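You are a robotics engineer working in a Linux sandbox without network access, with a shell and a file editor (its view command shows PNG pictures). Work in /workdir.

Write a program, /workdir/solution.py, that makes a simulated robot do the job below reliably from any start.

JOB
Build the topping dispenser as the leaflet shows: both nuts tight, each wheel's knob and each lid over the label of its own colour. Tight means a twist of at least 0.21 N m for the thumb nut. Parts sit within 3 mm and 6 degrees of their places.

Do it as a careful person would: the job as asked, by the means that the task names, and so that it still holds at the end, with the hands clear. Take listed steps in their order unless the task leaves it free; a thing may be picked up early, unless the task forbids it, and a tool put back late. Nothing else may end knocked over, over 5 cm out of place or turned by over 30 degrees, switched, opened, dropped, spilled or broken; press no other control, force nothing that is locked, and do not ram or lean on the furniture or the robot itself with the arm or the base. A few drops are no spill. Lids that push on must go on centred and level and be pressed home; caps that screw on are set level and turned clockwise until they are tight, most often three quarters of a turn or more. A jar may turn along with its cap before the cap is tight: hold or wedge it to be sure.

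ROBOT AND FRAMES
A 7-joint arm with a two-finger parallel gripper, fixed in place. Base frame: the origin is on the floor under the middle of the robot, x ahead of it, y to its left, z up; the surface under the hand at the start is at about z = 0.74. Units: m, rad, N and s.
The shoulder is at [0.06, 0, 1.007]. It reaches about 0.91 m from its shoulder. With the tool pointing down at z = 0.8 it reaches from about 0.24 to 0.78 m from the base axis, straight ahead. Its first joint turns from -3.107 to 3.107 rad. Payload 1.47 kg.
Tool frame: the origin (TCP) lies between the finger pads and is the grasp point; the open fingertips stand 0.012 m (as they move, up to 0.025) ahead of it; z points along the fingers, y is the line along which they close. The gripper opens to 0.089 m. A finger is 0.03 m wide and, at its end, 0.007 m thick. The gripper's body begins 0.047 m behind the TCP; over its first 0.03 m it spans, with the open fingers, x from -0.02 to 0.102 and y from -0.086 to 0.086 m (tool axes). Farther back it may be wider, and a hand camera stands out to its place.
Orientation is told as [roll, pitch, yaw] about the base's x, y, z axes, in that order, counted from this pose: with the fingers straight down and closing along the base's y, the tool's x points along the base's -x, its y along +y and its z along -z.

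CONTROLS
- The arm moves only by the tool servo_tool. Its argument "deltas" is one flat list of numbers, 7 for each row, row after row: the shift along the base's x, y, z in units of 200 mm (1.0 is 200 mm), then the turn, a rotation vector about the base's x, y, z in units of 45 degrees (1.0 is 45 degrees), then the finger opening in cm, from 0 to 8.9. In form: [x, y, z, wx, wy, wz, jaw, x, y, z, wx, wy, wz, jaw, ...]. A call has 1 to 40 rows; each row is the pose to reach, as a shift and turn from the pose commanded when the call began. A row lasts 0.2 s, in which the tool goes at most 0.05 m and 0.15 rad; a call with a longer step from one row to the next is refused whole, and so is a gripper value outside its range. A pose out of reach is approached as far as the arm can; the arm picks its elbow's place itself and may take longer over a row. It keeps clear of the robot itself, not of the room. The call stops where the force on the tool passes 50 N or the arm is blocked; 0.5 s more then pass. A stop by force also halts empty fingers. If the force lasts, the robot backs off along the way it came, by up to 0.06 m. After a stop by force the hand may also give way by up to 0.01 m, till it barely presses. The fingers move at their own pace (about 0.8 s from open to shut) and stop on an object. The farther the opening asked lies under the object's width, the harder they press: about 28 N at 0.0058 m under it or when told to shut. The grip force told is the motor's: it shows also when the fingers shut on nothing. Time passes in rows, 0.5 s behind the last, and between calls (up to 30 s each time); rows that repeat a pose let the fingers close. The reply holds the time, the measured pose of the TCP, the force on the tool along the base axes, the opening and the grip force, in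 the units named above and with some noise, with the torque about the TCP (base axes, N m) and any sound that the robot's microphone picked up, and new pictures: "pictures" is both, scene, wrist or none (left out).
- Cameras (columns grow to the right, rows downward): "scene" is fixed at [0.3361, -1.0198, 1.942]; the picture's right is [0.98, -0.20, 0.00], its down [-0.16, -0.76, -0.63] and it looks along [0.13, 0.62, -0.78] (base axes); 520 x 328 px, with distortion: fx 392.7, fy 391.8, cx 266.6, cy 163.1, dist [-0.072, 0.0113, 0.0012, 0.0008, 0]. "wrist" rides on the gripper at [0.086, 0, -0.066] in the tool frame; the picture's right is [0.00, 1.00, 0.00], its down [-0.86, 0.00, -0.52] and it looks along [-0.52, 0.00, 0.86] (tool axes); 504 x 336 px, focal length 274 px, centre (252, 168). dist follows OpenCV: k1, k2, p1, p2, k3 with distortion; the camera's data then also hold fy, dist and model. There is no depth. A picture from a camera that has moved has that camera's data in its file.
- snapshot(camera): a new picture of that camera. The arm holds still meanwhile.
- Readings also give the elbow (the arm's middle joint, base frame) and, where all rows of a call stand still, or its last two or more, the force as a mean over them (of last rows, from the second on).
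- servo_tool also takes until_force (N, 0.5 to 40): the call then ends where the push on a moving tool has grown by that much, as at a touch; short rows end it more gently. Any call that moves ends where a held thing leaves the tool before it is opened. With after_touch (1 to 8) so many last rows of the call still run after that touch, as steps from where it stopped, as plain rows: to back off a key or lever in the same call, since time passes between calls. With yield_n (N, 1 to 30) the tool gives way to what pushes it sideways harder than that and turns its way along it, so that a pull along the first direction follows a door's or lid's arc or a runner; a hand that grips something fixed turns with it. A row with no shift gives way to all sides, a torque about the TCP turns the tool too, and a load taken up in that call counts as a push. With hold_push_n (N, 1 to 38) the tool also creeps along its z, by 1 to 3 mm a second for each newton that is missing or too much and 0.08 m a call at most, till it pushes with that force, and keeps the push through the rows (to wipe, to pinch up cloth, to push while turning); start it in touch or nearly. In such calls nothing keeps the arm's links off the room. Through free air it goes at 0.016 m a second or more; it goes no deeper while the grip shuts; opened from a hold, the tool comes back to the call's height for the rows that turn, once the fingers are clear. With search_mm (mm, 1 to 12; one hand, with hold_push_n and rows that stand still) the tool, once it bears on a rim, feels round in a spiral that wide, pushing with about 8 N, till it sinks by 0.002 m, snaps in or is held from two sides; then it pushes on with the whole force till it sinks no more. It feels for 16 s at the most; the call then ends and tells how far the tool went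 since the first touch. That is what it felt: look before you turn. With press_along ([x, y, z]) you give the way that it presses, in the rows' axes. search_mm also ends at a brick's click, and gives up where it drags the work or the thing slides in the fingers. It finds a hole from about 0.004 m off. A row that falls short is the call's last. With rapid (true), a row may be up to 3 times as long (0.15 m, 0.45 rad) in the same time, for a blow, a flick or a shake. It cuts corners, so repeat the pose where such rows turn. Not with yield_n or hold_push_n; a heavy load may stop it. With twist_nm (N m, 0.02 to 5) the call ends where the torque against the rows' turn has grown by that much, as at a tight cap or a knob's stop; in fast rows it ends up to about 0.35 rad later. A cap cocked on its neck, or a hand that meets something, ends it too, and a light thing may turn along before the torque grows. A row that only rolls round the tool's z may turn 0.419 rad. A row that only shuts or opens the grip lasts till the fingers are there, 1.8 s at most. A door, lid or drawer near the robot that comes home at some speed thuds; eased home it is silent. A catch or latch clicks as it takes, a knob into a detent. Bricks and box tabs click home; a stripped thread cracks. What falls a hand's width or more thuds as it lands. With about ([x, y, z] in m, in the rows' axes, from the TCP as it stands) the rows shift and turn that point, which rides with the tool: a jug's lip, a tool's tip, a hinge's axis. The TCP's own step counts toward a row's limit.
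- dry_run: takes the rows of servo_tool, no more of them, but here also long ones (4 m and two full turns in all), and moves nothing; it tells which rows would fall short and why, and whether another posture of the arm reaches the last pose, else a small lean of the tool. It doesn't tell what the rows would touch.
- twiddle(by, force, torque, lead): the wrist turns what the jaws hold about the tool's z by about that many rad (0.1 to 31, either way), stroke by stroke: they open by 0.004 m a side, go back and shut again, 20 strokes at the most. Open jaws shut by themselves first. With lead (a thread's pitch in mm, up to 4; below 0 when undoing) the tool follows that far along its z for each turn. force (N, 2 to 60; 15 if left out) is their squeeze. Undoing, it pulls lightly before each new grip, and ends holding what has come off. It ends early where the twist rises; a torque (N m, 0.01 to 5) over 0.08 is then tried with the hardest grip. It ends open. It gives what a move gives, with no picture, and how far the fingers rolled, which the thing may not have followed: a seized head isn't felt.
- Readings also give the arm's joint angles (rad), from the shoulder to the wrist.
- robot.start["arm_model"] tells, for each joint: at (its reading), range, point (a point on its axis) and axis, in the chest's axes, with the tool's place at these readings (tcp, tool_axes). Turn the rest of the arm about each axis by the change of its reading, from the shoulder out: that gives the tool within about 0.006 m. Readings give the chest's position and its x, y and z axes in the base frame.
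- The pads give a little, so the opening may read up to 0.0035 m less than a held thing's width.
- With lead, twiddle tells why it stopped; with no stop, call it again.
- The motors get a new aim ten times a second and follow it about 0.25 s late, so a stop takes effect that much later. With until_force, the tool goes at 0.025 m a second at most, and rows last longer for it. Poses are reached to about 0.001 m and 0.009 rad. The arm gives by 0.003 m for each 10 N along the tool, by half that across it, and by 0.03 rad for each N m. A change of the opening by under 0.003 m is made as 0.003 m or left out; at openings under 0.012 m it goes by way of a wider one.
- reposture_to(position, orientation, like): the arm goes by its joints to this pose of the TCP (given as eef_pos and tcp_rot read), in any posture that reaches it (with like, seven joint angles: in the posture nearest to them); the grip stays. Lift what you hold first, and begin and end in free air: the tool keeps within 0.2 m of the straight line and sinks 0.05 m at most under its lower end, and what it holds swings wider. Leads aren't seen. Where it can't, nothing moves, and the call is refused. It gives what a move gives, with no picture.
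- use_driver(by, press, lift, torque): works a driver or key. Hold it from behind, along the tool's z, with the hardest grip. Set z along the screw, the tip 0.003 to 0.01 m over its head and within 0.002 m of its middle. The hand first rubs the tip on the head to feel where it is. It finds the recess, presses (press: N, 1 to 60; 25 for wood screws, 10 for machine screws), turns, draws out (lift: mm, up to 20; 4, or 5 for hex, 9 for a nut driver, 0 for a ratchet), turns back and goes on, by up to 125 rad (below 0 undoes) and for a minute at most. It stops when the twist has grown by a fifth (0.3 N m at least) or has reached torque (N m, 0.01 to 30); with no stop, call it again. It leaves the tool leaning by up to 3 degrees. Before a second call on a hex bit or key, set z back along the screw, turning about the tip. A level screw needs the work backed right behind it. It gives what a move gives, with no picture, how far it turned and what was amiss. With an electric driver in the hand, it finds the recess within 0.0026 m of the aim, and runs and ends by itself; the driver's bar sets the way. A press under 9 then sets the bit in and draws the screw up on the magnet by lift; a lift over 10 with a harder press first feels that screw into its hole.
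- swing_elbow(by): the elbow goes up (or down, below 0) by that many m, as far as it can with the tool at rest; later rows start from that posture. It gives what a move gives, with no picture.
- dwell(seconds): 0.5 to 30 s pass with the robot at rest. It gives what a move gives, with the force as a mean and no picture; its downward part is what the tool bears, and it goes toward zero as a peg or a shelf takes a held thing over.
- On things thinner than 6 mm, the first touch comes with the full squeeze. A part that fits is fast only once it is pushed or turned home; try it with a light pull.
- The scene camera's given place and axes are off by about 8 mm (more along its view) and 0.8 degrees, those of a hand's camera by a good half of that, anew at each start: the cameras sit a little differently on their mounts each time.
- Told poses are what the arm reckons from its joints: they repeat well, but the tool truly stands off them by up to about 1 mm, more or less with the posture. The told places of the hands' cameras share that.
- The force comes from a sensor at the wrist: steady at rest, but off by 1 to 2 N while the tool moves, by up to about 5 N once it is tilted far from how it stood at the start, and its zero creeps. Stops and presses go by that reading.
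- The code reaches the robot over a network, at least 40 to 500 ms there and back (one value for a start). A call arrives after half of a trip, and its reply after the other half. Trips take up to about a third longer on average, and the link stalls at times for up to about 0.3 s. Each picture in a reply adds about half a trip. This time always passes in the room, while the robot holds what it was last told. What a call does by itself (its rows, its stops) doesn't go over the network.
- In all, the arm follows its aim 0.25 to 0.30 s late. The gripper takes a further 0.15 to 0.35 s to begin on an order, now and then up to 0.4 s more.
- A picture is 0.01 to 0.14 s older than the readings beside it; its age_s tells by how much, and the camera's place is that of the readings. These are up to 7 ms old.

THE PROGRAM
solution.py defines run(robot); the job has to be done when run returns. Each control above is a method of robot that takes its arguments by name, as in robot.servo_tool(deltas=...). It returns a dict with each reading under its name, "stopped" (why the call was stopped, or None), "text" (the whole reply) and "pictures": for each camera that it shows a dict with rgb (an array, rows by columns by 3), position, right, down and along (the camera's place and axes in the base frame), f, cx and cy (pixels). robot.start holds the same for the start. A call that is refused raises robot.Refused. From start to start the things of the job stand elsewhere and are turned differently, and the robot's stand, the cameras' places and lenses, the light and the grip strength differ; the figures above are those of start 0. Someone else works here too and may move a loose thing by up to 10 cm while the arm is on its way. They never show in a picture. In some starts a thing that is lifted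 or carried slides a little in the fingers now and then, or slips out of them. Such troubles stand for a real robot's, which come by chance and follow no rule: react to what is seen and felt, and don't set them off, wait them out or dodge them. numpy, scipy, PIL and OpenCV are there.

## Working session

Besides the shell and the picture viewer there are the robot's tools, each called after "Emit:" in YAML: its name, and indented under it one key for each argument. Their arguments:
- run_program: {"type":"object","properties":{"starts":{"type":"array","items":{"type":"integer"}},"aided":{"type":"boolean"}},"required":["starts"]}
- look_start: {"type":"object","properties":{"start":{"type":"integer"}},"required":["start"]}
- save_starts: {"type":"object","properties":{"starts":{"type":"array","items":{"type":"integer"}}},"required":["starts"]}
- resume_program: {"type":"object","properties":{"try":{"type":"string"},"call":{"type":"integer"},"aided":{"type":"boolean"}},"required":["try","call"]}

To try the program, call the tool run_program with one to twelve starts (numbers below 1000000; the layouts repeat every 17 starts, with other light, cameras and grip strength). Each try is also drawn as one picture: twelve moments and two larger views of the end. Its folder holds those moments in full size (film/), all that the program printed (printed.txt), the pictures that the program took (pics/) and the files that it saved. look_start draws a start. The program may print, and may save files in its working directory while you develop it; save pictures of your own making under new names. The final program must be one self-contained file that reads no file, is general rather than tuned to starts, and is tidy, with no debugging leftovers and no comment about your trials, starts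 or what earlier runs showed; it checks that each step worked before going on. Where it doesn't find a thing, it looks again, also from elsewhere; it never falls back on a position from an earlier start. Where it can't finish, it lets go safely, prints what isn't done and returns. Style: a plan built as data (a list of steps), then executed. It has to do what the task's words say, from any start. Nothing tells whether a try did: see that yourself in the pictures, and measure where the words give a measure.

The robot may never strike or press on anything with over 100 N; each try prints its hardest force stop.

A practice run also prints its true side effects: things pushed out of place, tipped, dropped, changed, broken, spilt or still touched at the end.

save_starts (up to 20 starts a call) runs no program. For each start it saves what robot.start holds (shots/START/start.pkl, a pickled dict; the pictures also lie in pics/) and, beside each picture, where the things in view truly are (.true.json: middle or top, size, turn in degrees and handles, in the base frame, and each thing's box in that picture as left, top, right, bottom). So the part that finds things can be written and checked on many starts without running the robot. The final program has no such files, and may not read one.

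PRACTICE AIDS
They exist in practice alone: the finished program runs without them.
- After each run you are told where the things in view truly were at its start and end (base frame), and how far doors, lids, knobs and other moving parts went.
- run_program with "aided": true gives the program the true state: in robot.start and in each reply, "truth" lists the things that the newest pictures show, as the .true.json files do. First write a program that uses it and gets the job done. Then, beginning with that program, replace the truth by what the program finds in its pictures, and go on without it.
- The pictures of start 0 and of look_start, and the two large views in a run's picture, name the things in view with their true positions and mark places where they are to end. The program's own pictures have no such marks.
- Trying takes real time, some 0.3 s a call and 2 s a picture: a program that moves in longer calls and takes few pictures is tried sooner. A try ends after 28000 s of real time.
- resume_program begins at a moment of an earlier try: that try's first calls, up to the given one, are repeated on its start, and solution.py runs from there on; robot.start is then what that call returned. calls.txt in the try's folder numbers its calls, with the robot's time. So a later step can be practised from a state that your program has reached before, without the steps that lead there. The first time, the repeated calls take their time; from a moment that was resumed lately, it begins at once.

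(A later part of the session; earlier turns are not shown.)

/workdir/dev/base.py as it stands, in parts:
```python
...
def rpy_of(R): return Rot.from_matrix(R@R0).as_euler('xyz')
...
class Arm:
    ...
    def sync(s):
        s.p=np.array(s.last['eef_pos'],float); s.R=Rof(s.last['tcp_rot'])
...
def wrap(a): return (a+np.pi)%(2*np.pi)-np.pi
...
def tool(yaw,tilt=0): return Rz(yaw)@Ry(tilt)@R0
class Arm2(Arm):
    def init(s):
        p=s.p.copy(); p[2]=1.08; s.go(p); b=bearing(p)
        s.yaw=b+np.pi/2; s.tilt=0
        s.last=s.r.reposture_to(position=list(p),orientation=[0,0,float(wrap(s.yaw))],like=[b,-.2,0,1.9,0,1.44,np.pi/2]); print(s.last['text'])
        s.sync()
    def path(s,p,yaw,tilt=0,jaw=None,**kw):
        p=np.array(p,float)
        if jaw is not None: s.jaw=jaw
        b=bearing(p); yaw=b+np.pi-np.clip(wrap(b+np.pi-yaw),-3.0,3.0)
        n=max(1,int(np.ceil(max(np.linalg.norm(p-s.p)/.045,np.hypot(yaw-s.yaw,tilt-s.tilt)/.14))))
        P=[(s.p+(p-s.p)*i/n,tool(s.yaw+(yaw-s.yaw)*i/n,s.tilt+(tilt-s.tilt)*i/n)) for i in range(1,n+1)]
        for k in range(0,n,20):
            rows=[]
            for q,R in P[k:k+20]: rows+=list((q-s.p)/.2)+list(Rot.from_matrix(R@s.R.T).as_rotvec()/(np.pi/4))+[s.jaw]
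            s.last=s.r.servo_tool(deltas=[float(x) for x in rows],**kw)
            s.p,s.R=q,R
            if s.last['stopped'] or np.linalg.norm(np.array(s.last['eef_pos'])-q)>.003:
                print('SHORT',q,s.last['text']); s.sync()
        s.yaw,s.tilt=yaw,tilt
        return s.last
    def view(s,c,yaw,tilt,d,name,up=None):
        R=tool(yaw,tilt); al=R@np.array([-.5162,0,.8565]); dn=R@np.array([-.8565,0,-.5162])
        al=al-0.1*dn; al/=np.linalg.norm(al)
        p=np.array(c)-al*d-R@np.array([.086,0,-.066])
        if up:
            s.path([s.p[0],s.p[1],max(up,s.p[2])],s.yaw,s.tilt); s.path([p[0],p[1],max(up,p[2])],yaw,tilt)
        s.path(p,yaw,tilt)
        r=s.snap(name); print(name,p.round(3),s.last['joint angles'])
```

Emit:
run_program:
  starts: [0]
  aided: true

```text
start 0: the program crashed; ended at 82 s after 57 calls; force stops 0; side effects: none; picture: runs/005_start0/film.png
truly, at the start (base frame, m): dispenser stand middle [0.502, -0.001, 0.801], turned -80.0 degrees; crumb tray middle [0.544, -0.352, 0.748], turned -80.0 degrees; tray grate middle [0.654, -0.372, 0.749], turned -63.0 degrees; bridge plate middle [0.387, -0.041, 0.756], turned -79.0 degrees; chute middle [0.308, 0.403, 0.77], turned -67.0 degrees; purple paddle wheel middle [0.553, -0.56, 0.757], turned 179.0 degrees; purple hopper lid middle [0.639, 0.061, 0.752], turned -55.0 degrees; chute middle [0.616, 0.294, 0.77], turned 116.0 degrees; orange paddle wheel middle [0.44, -0.467, 0.757], turned -76.0 degrees; hopper middle [0.344, 0.203, 0.789], turned -2.0 degrees; orange hopper lid middle [0.718, 0.437, 0.752], turned -143.0 degrees; chute middle [0.326, 0.293, 0.77], turned 4.0 degrees; green paddle wheel middle [0.438, -0.32, 0.757], turned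 -27.0 degrees; hopper middle [0.489, 0.229, 0.789], turned -86.0 degrees; green hopper lid middle [0.415, 0.345, 0.752], turned -79.0 degrees; thumb nut middle [0.668, -0.027, 0.748], turned 158.0 degrees
truly, at the end (base frame, m): dispenser stand middle [0.502, -0.001, 0.801], turned -80.0 degrees; crumb tray middle [0.544, -0.352, 0.748], turned -80.0 degrees; tray grate middle [0.654, -0.372, 0.749], turned -63.0 degrees; bridge plate middle [0.387, -0.041, 0.756], turned -79.0 degrees; chute middle [0.308, 0.403, 0.77], turned -67.0 degrees; purple paddle wheel middle [0.553, -0.56, 0.757], turned 179.0 degrees; hopper middle [0.521, 0.353, 0.789], turned 9.0 degrees; purple hopper lid middle [0.639, 0.061, 0.752], turned -55.0 degrees; chute middle [0.616, 0.294, 0.77], turned 116.0 degrees; orange paddle wheel middle [0.44, -0.467, 0.757], turned -76.0 degrees; hopper middle [0.344, 0.203, 0.789], turned -2.0 degrees; orange hopper lid middle [0.718, 0.437, 0.752], turned -143.0 degrees; chute middle [0.326, 0.293, 0.77], turned 4.0 degrees; green paddle wheel middle [0.438, -0.32, 0.757], turned -27.0 degrees; hopper middle [0.489, 0.229, 0.789], turned -86.0 degrees; green hopper lid middle [0.415, 0.345, 0.752], turned -79.0 degrees
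 1.0071]
chest axes: [[1.0, 0.0, 0.0], [0.0, 1.0, 0.0], [0.0, 0.0, 1.0]]
stand0 [0.522 0.002 0.968] [-0.18, 0.218, 0.232, 1.738, -0.091, 1.489, 3.044]
stand1 [0.499 0.019 0.968] [-0.127, -0.112, 0.298, 2.178, -0.304, 1.082, 1.714]
stand2 [ 0.482 -0.004  0.968] [0.136, -0.36, -0.162, 2.489, 0.002, 0.714, -0.197]
stand3 [ 0.505 -0.021  0.968] [0.37, -0.003, -0.552, 2.042, 0.295, 1.225, -2.044]
stand4 [0.465 0.02  0.965] [0.478, -0.229, -0.398, 2.267, -0.105, 1.086, -2.475]
stand5 [ 0.43  -0.073  0.943] [-0.136, -0.387, -0.178, 2.543, 0.265, 0.859, 1.892]
standA0 [0.476 0.143 0.912] [0.147, 0.0, 0.271, 2.204, -0.23, 0.995, 1.944]
standA1 [0.429 0.09  0.919] [0.038, -0.489, 0.185, 2.773, 0.438, 0.497, 2.487]
standA2 [0.476 0.142 0.912] [0.403, 0.003, 0.014, 2.199, -0.234, 1.007, -1.192]
standB0 [ 0.529 -0.153  0.912] [0.056, 0.236, -0.476, 1.925, 0.297, 1.14, -2.302]
standB1 [ 0.474 -0.16   0.919] [0.119, -0.187, -0.593, 2.442, 0.374, 0.667, 1.871]
standB2 [ 0.529 -0.152  0.912] [0.124, 0.244, -0.555, 1.925, 0.33, 1.145, 0.813]
SHORT [0.66414101 0.31747994 0.95      ] time_s: 81.4
eef_pos: [0.6406, 0.2398, 0.9494]
tcp_rot: [0.0, 0.383, -0.466]
contact_force: [0.4, 0.5, 0.2]
torque: [-0.08, 0.03, 0.05]
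opening: 0.0887
gripper_force: 0.0
joint angles: [0.251, 1.028, 0.112, 0.524, 0.18, 1.862, -2.327]
elbow: [0.3279, 0.075, 1.113]
out of reach, approached as far as the arm can: row 11 (row 11: the arm is stretched; short by 0.013 m and 0.122 rad)
joints allow a turn about the tool's z of: [5.411, -0.698]
chest position: [0.0002, -0.0, 1.0071]
chest axes: [[1.0, 0.0, 0.0], [0.0, 1.0, 0.0], [0.0, 0.0, 1.0]]
Traceback (most recent call last):
  File "solution.py", line 97, in run
    a.view(c,D(y),t,d,f'{k}{i}',up=.95)
    ~~~~~~^^^^^^^^^^^^^^^^^^^^^^^^^^^^^
  File "solution.py", line 74, in view
    s.path(p,yaw,tilt)
    ~~~~~~^^^^^^^^^^^^
  File "solution.py", line 62, in path
    s.last=s.r.servo_tool(deltas=[float(x) for x in rows],**kw)
           ~~~~~~~~~~~~~~^^^^^^^^^^^^^^^^^^^^^^^^^^^^^^^^^^^^^^
Refused: row 1 steps farther than a row can; nothing moved
```

```bash
cd /workdir; cat > dev/truth.py <<'E'
import json,numpy as np
def truth(i):
    t=json.load(open(f'/workdir/shots/{i}/pics/000_scene.true.json'))['things']+json.load(open(f'/workdir/shots/{i}/pics/000_wrist.true.json'))['things']
    seen={}
    for x in t: seen.setdefault((x['name'],tuple(x['centre'])),x)
    return list(seen.values())
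E
python3 -c "
import sys; sys.path.insert(0,'dev')
from truth import *
for i in range(17):
    T=truth(i); 
    r=sorted([(round(float(np.hypot(x['centre'][0]-.06,x['centre'][1])),3),x['name'][-12:]) for x in T])
    print(i,len(T),r[:2],r[-4:], [(x['name'],x['tilt'],x['foot_top_z']) for x in T if x['tilt']!=0])
print(set((x['name'],tuple(x['size']),tuple(x['foot_top_z'])) for i in range(17) for x in truth(i)))
"
python3 - <<'E'
import sys; sys.path.insert(0,'/workdir/dev')
from truth import *
import cv2
W=np.full((3*380,6*330,3),255,np.uint8)
col={'stand':(0,0,0),'tray':(120,60,0),'grate':(128,128,128),'plate':(200,0,200),'chute':(60,60,60),'wheel':(0,160,0),'lid':(0,120,255),'hopper':(255,0,0),'nut':(0,0,255)}
for i in range(17):
    o=np.array([330*(i%6)+165,380*(i//6)+300]); S=230
    f=lambda p:(o+np.array([-p[1],-p[0]])*S).astype(int)
    cv2.circle(W,f([.06,0]),int(.725*S),(220,220,220)); cv2.circle(W,f([.06,0]),8,(0,0,0)); cv2.putText(W,str(i),o+[10,20],0,.7,(0,0,0))
    for x in truth(i):
        a=np.radians(x['yaw']); R=np.array([[np.cos(a),-np.sin(a)],[np.sin(a),np.cos(a)]])
        P=[f(np.array(x['centre'][:2])+R@(np.array(s)*x['size'][:2])/2) for s in((1,1),(1,-1),(-1,-1),(-1,1))]
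        cv2.polylines(W,[np.array(P)],True,col[x['name'].split()[-1]],1,cv2.LINE_AA)
cv2.imwrite('/workdir/v/lay.png',W)
E
```

```text
0 16 [(0.33, 'bridge plate'), (0.349, 'hopper')] [(0.629, 'chute'), (0.701, 'tray grate'), (0.746, 'paddle wheel'), (0.79, 'e hopper lid')] []
1 16 [(0.327, 'bridge plate'), (0.352, 'chute')] [(0.596, 'paddle wheel'), (0.622, 'hopper'), (0.76, 'chute'), (0.797, 'tray grate')] []
2 16 [(0.391, 'bridge plate'), (0.391, 'e hopper lid')] [(0.69, 'crumb tray'), (0.744, 'hopper'), (0.77, 'tray grate'), (0.771, 'e hopper lid')] []
3 16 [(0.376, 'bridge plate'), (0.432, 'paddle wheel')] [(0.692, 'hopper'), (0.727, 'hopper'), (0.749, 'paddle wheel'), (0.839, 'n hopper lid')] []
4 16 [(0.26, 'e hopper lid'), (0.289, 'n hopper lid')] [(0.705, 'paddle wheel'), (0.72, 'crumb tray'), (0.763, 'tray grate'), (0.827, 'paddle wheel')] []
5 16 [(0.352, 'bridge plate'), (0.424, 'e hopper lid')] [(0.692, 'e hopper lid'), (0.767, 'tray grate'), (0.776, 'hopper'), (0.791, 'hopper')] []
6 16 [(0.253, 'bridge plate'), (0.354, 'paddle wheel')] [(0.639, 'e hopper lid'), (0.672, 'thumb nut'), (0.695, 'n hopper lid'), (0.741, 'hopper')] []
7 16 [(0.373, 'bridge plate'), (0.46, 'paddle wheel')] [(0.753, 'e hopper lid'), (0.758, 'hopper'), (0.759, 'tray grate'), (0.844, 'e hopper lid')] []
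8 16 [(0.293, 'bridge plate'), (0.385, 'chute')] [(0.649, 'crumb tray'), (0.707, 'hopper'), (0.724, 'chute'), (0.745, 'tray grate')] []
9 16 [(0.385, 'paddle wheel'), (0.396, 'bridge plate')] [(0.71, 'e hopper lid'), (0.729, 'n hopper lid'), (0.775, 'e hopper lid'), (0.856, 'hopper')] []
10 16 [(0.335, 'bridge plate'), (0.36, 'paddle wheel')] [(0.696, 'hopper'), (0.753, 'hopper'), (0.788, 'hopper'), (0.821, 'chute')] [('bridge plate', 11, [0.74, 0.771])]
11 16 [(0.355, 'bridge plate'), (0.387, 'chute')] [(0.699, 'chute'), (0.721, 'hopper'), (0.801, 'hopper'), (0.855, 'e hopper lid')] []
12 16 [(0.234, 'paddle wheel'), (0.286, 'paddle wheel')] [(0.684, 'n hopper lid'), (0.704, 'e hopper lid'), (0.756, 'hopper'), (0.813, 'hopper')] []
13 16 [(0.338, 'bridge plate'), (0.387, 'chute')] [(0.636, 'e hopper lid'), (0.681, 'hopper'), (0.685, 'hopper'), (0.821, 'chute')] []
14 16 [(0.397, 'bridge plate'), (0.458, 'paddle wheel')] [(0.73, 'hopper'), (0.765, 'tray grate'), (0.798, 'n hopper lid'), (0.867, 'hopper')] []
15 16 [(0.298, 'bridge plate'), (0.314, 'paddle wheel')] [(0.646, 'e hopper lid'), (0.686, 'hopper'), (0.701, 'e hopper lid'), (0.771, 'hopper')] []
16 16 [(0.365, 'bridge plate'), (0.456, 'chute')] [(0.712, 'hopper'), (0.713, 'hopper'), (0.745, 'tray grate'), (0.863, 'hopper')] []
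{('crumb tray', (0.242, 0.058, 0.016), (0.74, 0.756)), ('orange paddle wheel', (0.038, 0.086, 0.034), (0.74, 0.774)), ('purple paddle wheel', (0.038, 0.086, 0.034), (0.74, 0.774)), ('green paddle wheel', (0.038, 0.086, 0.034), (0.74, 0.774)), ('purple hopper lid', (0.059, 0.065, 0.025), (0.74, 0.765)), ('orange hopper lid', (0.059, 0.065, 0.025), (0.74, 0.765)), ('bridge plate', (0.326, 0.058, 0.008), (0.752, 0.76)), ('green hopper lid', (0.059, 0.065, 0.025), (0.74, 0.765)), ('chute', (0.052, 0.058, 0.06), (0.74, 0.8)), ('hopper', (0.059, 0.065, 0.098), (0.74, 0.838)), ('bridge plate', (0.326, 0.058, 0.008), (0.74, 0.771)), ('thumb nut', (0.03, 0.03, 0.016), (0.74, 0.756)), ('dispenser stand', (0.336, 0.124, 0.122), (0.74, 0.862)), ('tray grate', (0.235, 0.051, 0.018), (0.74, 0.758))}
```

View /workdir/v/lay.png

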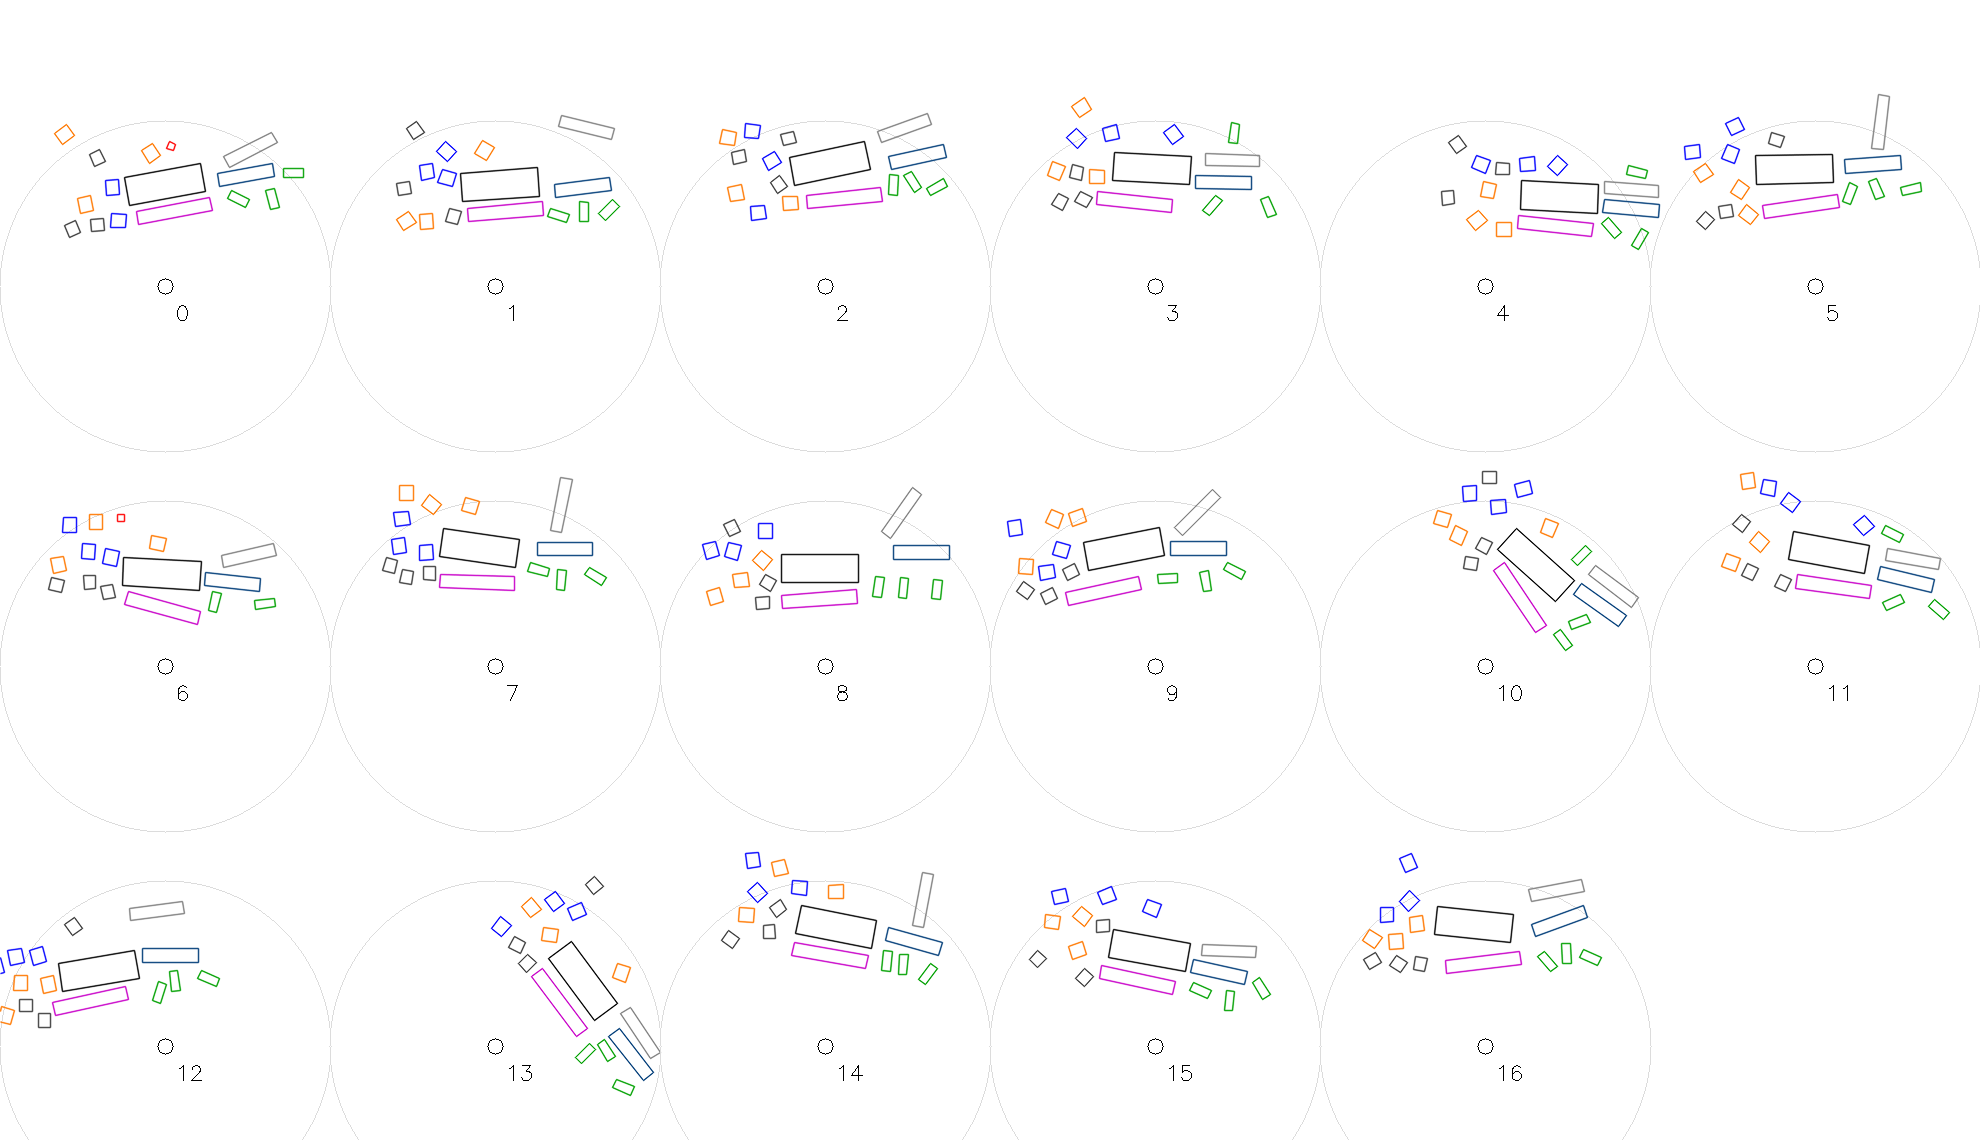

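```bash
cd /workdir; python3 - <<'E'
s=open('dev/base.py').read()
s=s.replace("print('SHORT',q,s.last['text']); s.sync()\n","print('SHORT',q,s.last['text']); s.sync(); r=rpy_of(s.R); s.yaw=b+np.pi-wrap(b+np.pi-r[2]); s.tilt=r[1]; return s.last\n")
s=s.replace("        if up:\n","        if max(reach(p,R),reach([p[0],p[1],max(up or 0,p[2])],R))>.64: print('skip',name); return\n        if up:\n")
s=s.replace("class Arm2","""def reach(p,R):
    v=np.array(p)-R[:,2]*.2468-[.06,0,1.007]; al=v@R[:,2]; return np.hypot(al,np.sqrt(v@v-al*al)-.076)
class Arm2""")
open('dev/base.py','w').write(s)
E
cat > dev/t2.py <<'E'
def run(robot):
    a=Arm2(robot); a.init()
    D=np.radians
    T=dict(
      chute=([.616,.294,.775],[(116,0,.2),(206,.5,.17),(296,-.1,.2),(70,-.4,.22)]),
      chuteB=([.308,.403,.775],[(23,.5,.17),(113,-.3,.17),(203,-.5,.17),(293,-.5,.17),(250,-.1,.17),(113,.5,.17),(23,-.6,.2)]),
      hop=([.521,.353,.79],[(189,.5,.19),(99,0,.21),(189,-.3,.19),(279,-.4,.19),(230,0,.19)]),
      hopB=([.344,.203,.79],[(88,.5,.19),(268,.3,.21),(178,-.4,.21),(88,-.4,.21)]),
      lid=([.415,.345,.75],[(101,.5,.2),(191,0,.2),(281,-.2,.2)]),
      lidB=([.639,.061,.75],[(125,.4,.15),(215,.3,.15),(305,-.4,.17),(100,-.6,.17),(280,-.6,.17)]),
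      nut=([.668,-.027,.75],[(250,.5,.15),(100,-.2,.15),(280,-.4,.15),(100,-.7,.15)]),
      bridge=([.387,-.041,.76],[(101,.5,.25),(191,.3,.27),(281,-.2,.25)]),
      bridgeB=([.41,-.16,.76],[(101,.5,.16),(101,-.4,.16),(30,-.4,.22),(101,-.7,.17)]),
      wheel=([.44,-.467,.757],[(14,.5,.15),(104,-.3,.15),(284,-.4,.15),(194,.4,.15),(14,-.5,.15),(55,-.2,.15),(104,.5,.15),(194,-.5,.15),(14,-.8,.16)]),
      tray=([.544,-.352,.75],[(10,.5,.2),(100,-.2,.2),(280,0,.2),(190,.5,.2)]),
      grate=([.654,-.372,.75],[(207,.5,.18),(117,.3,.2),(297,-.2,.2),(27,-.4,.18)]),
      trayB=([.58,-.27,.75],[(100,.3,.16),(280,-.4,.16),(10,-.4,.16),(190,.5,.15)]),
      )
    for k,(c,V) in T.items():
        for i,(y,t,d) in enumerate(V):
            a.view(c,D(y),t,d,f'{k}{i}',up=.92)
E
cat dev/base.py dev/t2.py > solution.py
cat > dev/sheet.py <<'E'
import sys,pickle,glob,re,numpy as np,cv2
from PIL import Image,ImageDraw
def load(f): return pickle.load(open(f,'rb'))['pictures']['wrist']
def sheet(ims,out,cols=3,names=None):
    w,h=ims[0].size; W=Image.new('RGB',(w*cols,h*((len(ims)+cols-1)//cols)))
    for k,im in enumerate(ims):
        if names: ImageDraw.Draw(im).text((3,3),names[k],fill=(255,0,0),font_size=16)
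        W.paste(im,(w*(k%cols),h*(k//cols)))
    W.save(out)
if __name__=='__main__':
    out,cols,sc,crop=sys.argv[1],int(sys.argv[2]),float(sys.argv[3]),int(sys.argv[4]); fs=sys.argv[5:]
    ims=[]
    for f in fs:
        im=Image.fromarray(load(f)['rgb']) if f.endswith('pkl') else Image.open(f)
        if crop: im=im.crop((252-crop,max(0,140-crop),252+crop,max(0,140-crop)+2*crop))
        ims.append(im.resize((int(im.width*sc),int(im.height*sc)),Image.BICUBIC))
    sheet(ims,out,cols,[f.split('/')[-1][:-4] for f in fs])
E
python3 dev/sheet.py v/a.png 3 1.3 0 runs/005_start0/stand*.pkl
```

```text
(no output)
```

Emit:
run_program:
  starts: [0]

```text
start 0: the program ran to its end; ended at 367 s after 251 calls; force stops 0; side effects: none; picture: runs/006_start0/film.png
truly, at the start (base frame, m): dispenser stand middle [0.502, -0.001, 0.801], turned -80.0 degrees; crumb tray middle [0.544, -0.352, 0.748], turned -80.0 degrees; tray grate middle [0.654, -0.372, 0.749], turned -63.0 degrees; bridge plate middle [0.387, -0.041, 0.756], turned -79.0 degrees; chute middle [0.308, 0.403, 0.77], turned -67.0 degrees; purple paddle wheel middle [0.553, -0.56, 0.757], turned 179.0 degrees; purple hopper lid middle [0.639, 0.061, 0.752], turned -55.0 degrees; chute middle [0.616, 0.294, 0.77], turned 116.0 degrees; orange paddle wheel middle [0.44, -0.467, 0.757], turned -76.0 degrees; hopper middle [0.344, 0.203, 0.789], turned -2.0 degrees; orange hopper lid middle [0.718, 0.437, 0.752], turned -143.0 degrees; chute middle [0.326, 0.293, 0.77], turned 4.0 degrees; green paddle wheel middle [0.438, -0.32, 0.757], turned -27.0 degrees; hopper middle [0.489, 0.229, 0.789], turned -86.0 degrees; green hopper lid middle [0.415, 0.345, 0.752], turned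 -79.0 degrees; thumb nut middle [0.668, -0.027, 0.748], turned 158.0 degrees
truly, at the end (base frame, m): dispenser stand middle [0.502, -0.001, 0.801], turned -80.0 degrees; crumb tray middle [0.544, -0.352, 0.748], turned -80.0 degrees; tray grate middle [0.654, -0.372, 0.749], turned -63.0 degrees; bridge plate middle [0.387, -0.041, 0.756], turned -79.0 degrees; purple paddle wheel middle [0.553, -0.56, 0.757], turned 179.0 degrees; hopper middle [0.521, 0.353, 0.789], turned 9.0 degrees; purple hopper lid middle [0.639, 0.061, 0.752], turned -55.0 degrees; chute middle [0.616, 0.294, 0.77], turned 116.0 degrees; orange paddle wheel middle [0.44, -0.467, 0.757], turned -76.0 degrees; orange hopper lid middle [0.718, 0.437, 0.752], turned -143.0 degrees; green paddle wheel middle [0.438, -0.32, 0.757], turned -27.0 degrees; hopper middle [0.489, 0.229, 0.789], turned -86.0 degrees; green hopper lid middle [0.415, 0.345, 0.752], turned -79.0 degrees; thumb nut middle [0.668, -0.027, 0.748], turned 158.0 degrees; thumb nut middle [0.656, -0.132, 0.748], turned 163.0 degrees; bridge rest middle [0.363, -0.026, 0.746], turned -80.0 degrees
r); short by 0.009 m and 0.14 rad)
joints allow a turn about the tool's z of: [3.665, -2.269]
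chest position: [0.0002, -0.0, 1.0071]
chest axes: [[1.0, 0.0, 0.0], [0.0, 1.0, 0.0], [0.0, 0.0, 1.0]]
SHORT [ 0.6437954  -0.35197234  0.86249449] time_s: 330.6
eef_pos: [0.5208, -0.4227, 0.9189]
tcp_rot: [-0.003, -0.306, 3.112]
contact_force: [0.1, 0.3, -0.1]
torque: [-0.04, 0.0, 0.01]
opening: 0.0887
gripper_force: 0.1
joint angles: [-0.684, 1.375, -0.297, -0.059, 0.101, 2.065, -0.709]
elbow: [0.2811, -0.2001, 1.0151]
out of reach, approached as far as the arm can: row 1 (row 1: joint 4 at its end (1 is at the shoulder); short by 0.005 m and 0.07 rad)
joints allow a turn about the tool's z of: [3.665, -2.269]
chest position: [0.0002, -0.0, 1.0071]
chest axes: [[1.0, 0.0, 0.0], [0.0, 1.0, 0.0], [0.0, 0.0, 1.0]]
grate2 [ 0.644 -0.352  0.862] [-0.684, 1.375, -0.297, -0.059, 0.101, 2.065, -0.709]
SHORT [ 0.62776025 -0.38536982  0.92      ] time_s: 332.8
eef_pos: [0.5292, -0.4169, 0.9202]
tcp_rot: [-0.005, -0.312, 2.848]
contact_force: [0.3, 0.4, -0.1]
torque: [-0.05, 0.03, 0.01]
opening: 0.0887
gripper_force: 0.0
joint angles: [-0.616, 1.063, -0.227, 0.531, 0.068, 1.843, -0.452]
elbow: [0.283, -0.1721, 1.105]
out of reach, approached as far as the arm can: row 3 (row 3: the arm is stretched; short by 0.008 m and 0.157 rad)
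joints allow a turn about the tool's z of: [3.491, -2.618]
chest position: [0.0002, -0.0, 1.0071]
chest axes: [[1.0, 0.0, 0.0], [0.0, 1.0, 0.0], [0.0, 0.0, 1.0]]
SHORT [ 0.62776025 -0.38536982  0.84247783] time_s: 333.6
eef_pos: [0.5309, -0.4152, 0.9171]
tcp_rot: [0.002, -0.311, 2.773]
contact_force: [0.1, 0.2, 0.0]
torque: [-0.02, 0.0, -0.01]
opening: 0.0887
gripper_force: 0.1
joint angles: [-0.648, 1.182, -0.211, 0.314, 0.084, 1.943, -0.37]
elbow: [0.2851, -0.184, 1.0709]
out of reach, approached as far as the arm can: row 1 (row 1: the arm is stretched; short by 0.005 m and 0.07 rad)
joints allow a turn about the tool's z of: [3.491, -2.793]
chest position: [0.0002, -0.0, 1.0071]
chest axes: [[1.0, 0.0, 0.0], [0.0, 1.0, 0.0], [0.0, 0.0, 1.0]]
grate3 [ 0.628 -0.385  0.842] [-0.648, 1.182, -0.211, 0.314, 0.084, 1.943, -0.37]
trayB0 [ 0.573 -0.231  0.82 ] [-0.08, 0.431, -0.295, 2.002, -0.248, 0.588, 1.248]
trayB1 [ 0.577 -0.256  0.829] [-0.391, 0.422, 0.014, 1.969, -0.614, 0.625, -1.644]
trayB2 [ 0.566 -0.273  0.829] [-0.18, 0.414, -0.38, 2.04, 0.843, 0.548, 1.761]
trayB3 [ 0.528 -0.279  0.801] [-0.525, 0.374, -0.054, 2.171, 1.042, 0.407, -1.682]
```

View /workdir/v/a.png

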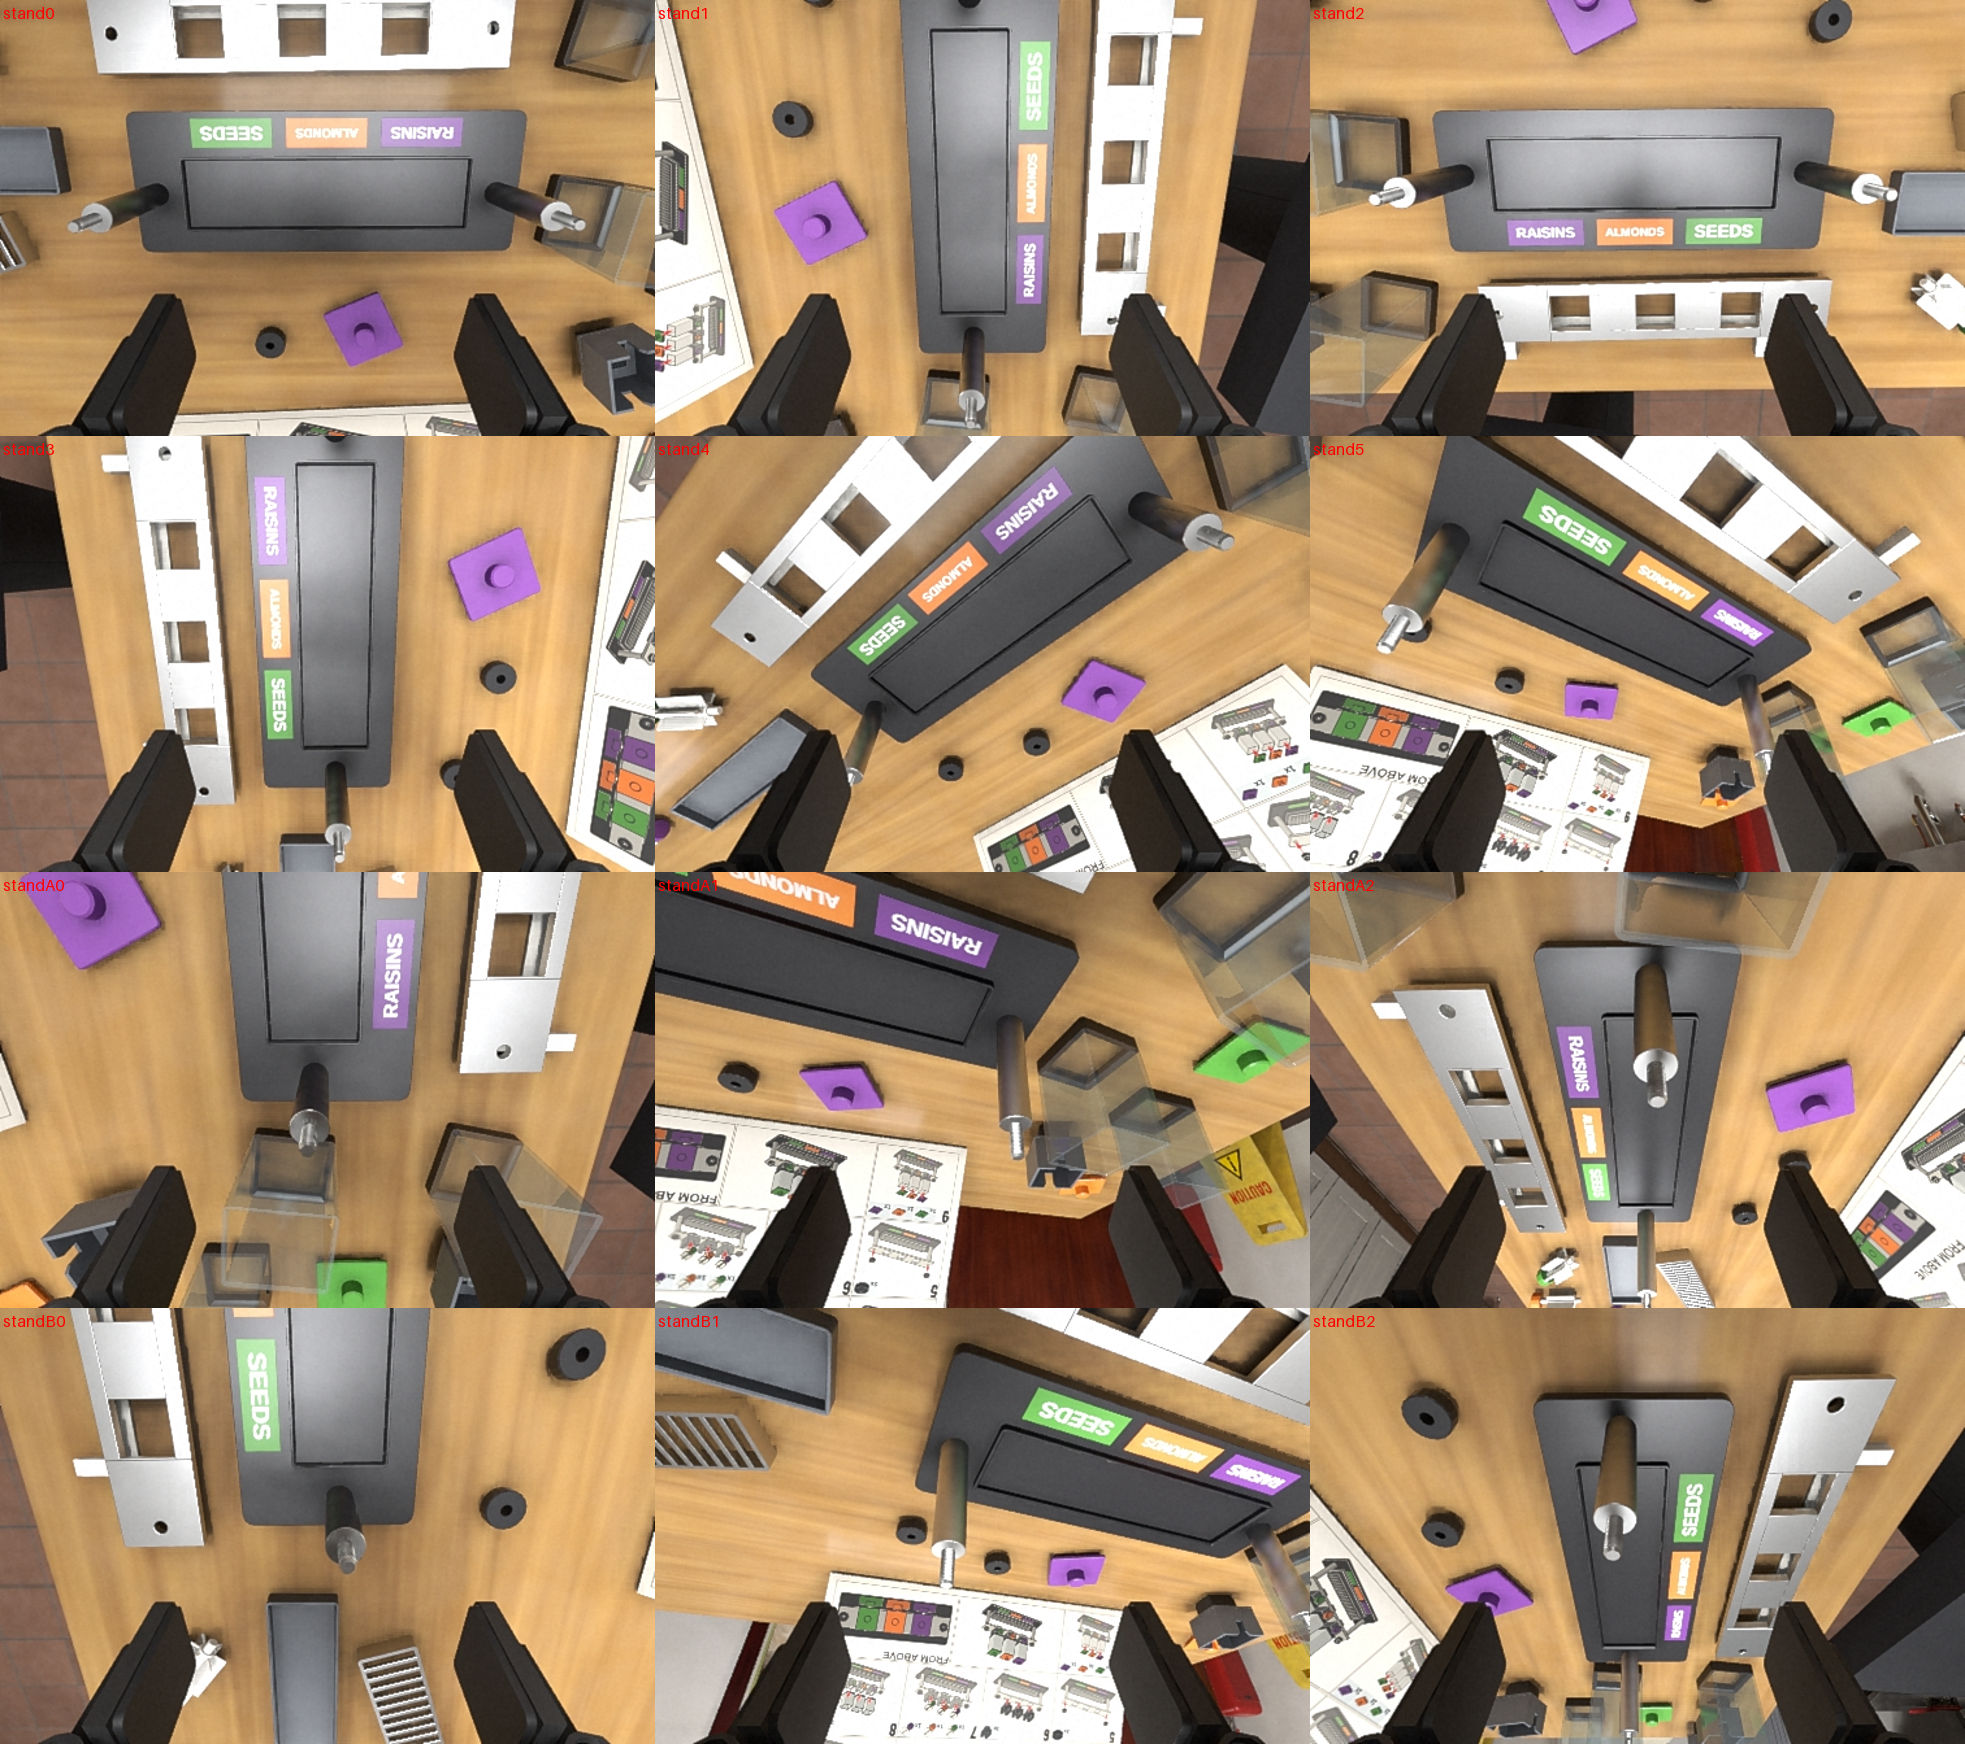

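```bash
cd /workdir; ls runs/006_start0/*.pkl | xargs -n1 basename | tr '\n' ' '; grep -c SHORT runs/006_start0/printed.txt; python3 dev/sheet.py v/a.png 4 1.8 120 runs/006_start0/chute*.pkl;  python3 dev/sheet.py v/b.png 4 1.8 120 runs/006_start0/hop*.pkl
```

```text
bridge0.pkl bridge1.pkl bridge2.pkl bridgeB0.pkl bridgeB1.pkl bridgeB2.pkl bridgeB3.pkl chute0.pkl chute1.pkl chute2.pkl chute3.pkl chuteB0.pkl chuteB1.pkl chuteB2.pkl chuteB3.pkl chuteB4.pkl chuteB5.pkl chuteB6.pkl grate0.pkl grate1.pkl grate2.pkl grate3.pkl hop0.pkl hop1.pkl hop2.pkl hop3.pkl hop4.pkl hopB0.pkl hopB1.pkl hopB2.pkl hopB3.pkl lid0.pkl lid1.pkl lid2.pkl lidB0.pkl lidB1.pkl lidB2.pkl lidB3.pkl lidB4.pkl nut0.pkl nut1.pkl nut2.pkl nut3.pkl tray1.pkl tray2.pkl tray3.pkl trayB0.pkl trayB1.pkl trayB2.pkl trayB3.pkl wheel0.pkl wheel1.pkl wheel2.pkl wheel3.pkl wheel4.pkl wheel5.pkl wheel6.pkl wheel7.pkl wheel8.pkl 21
```

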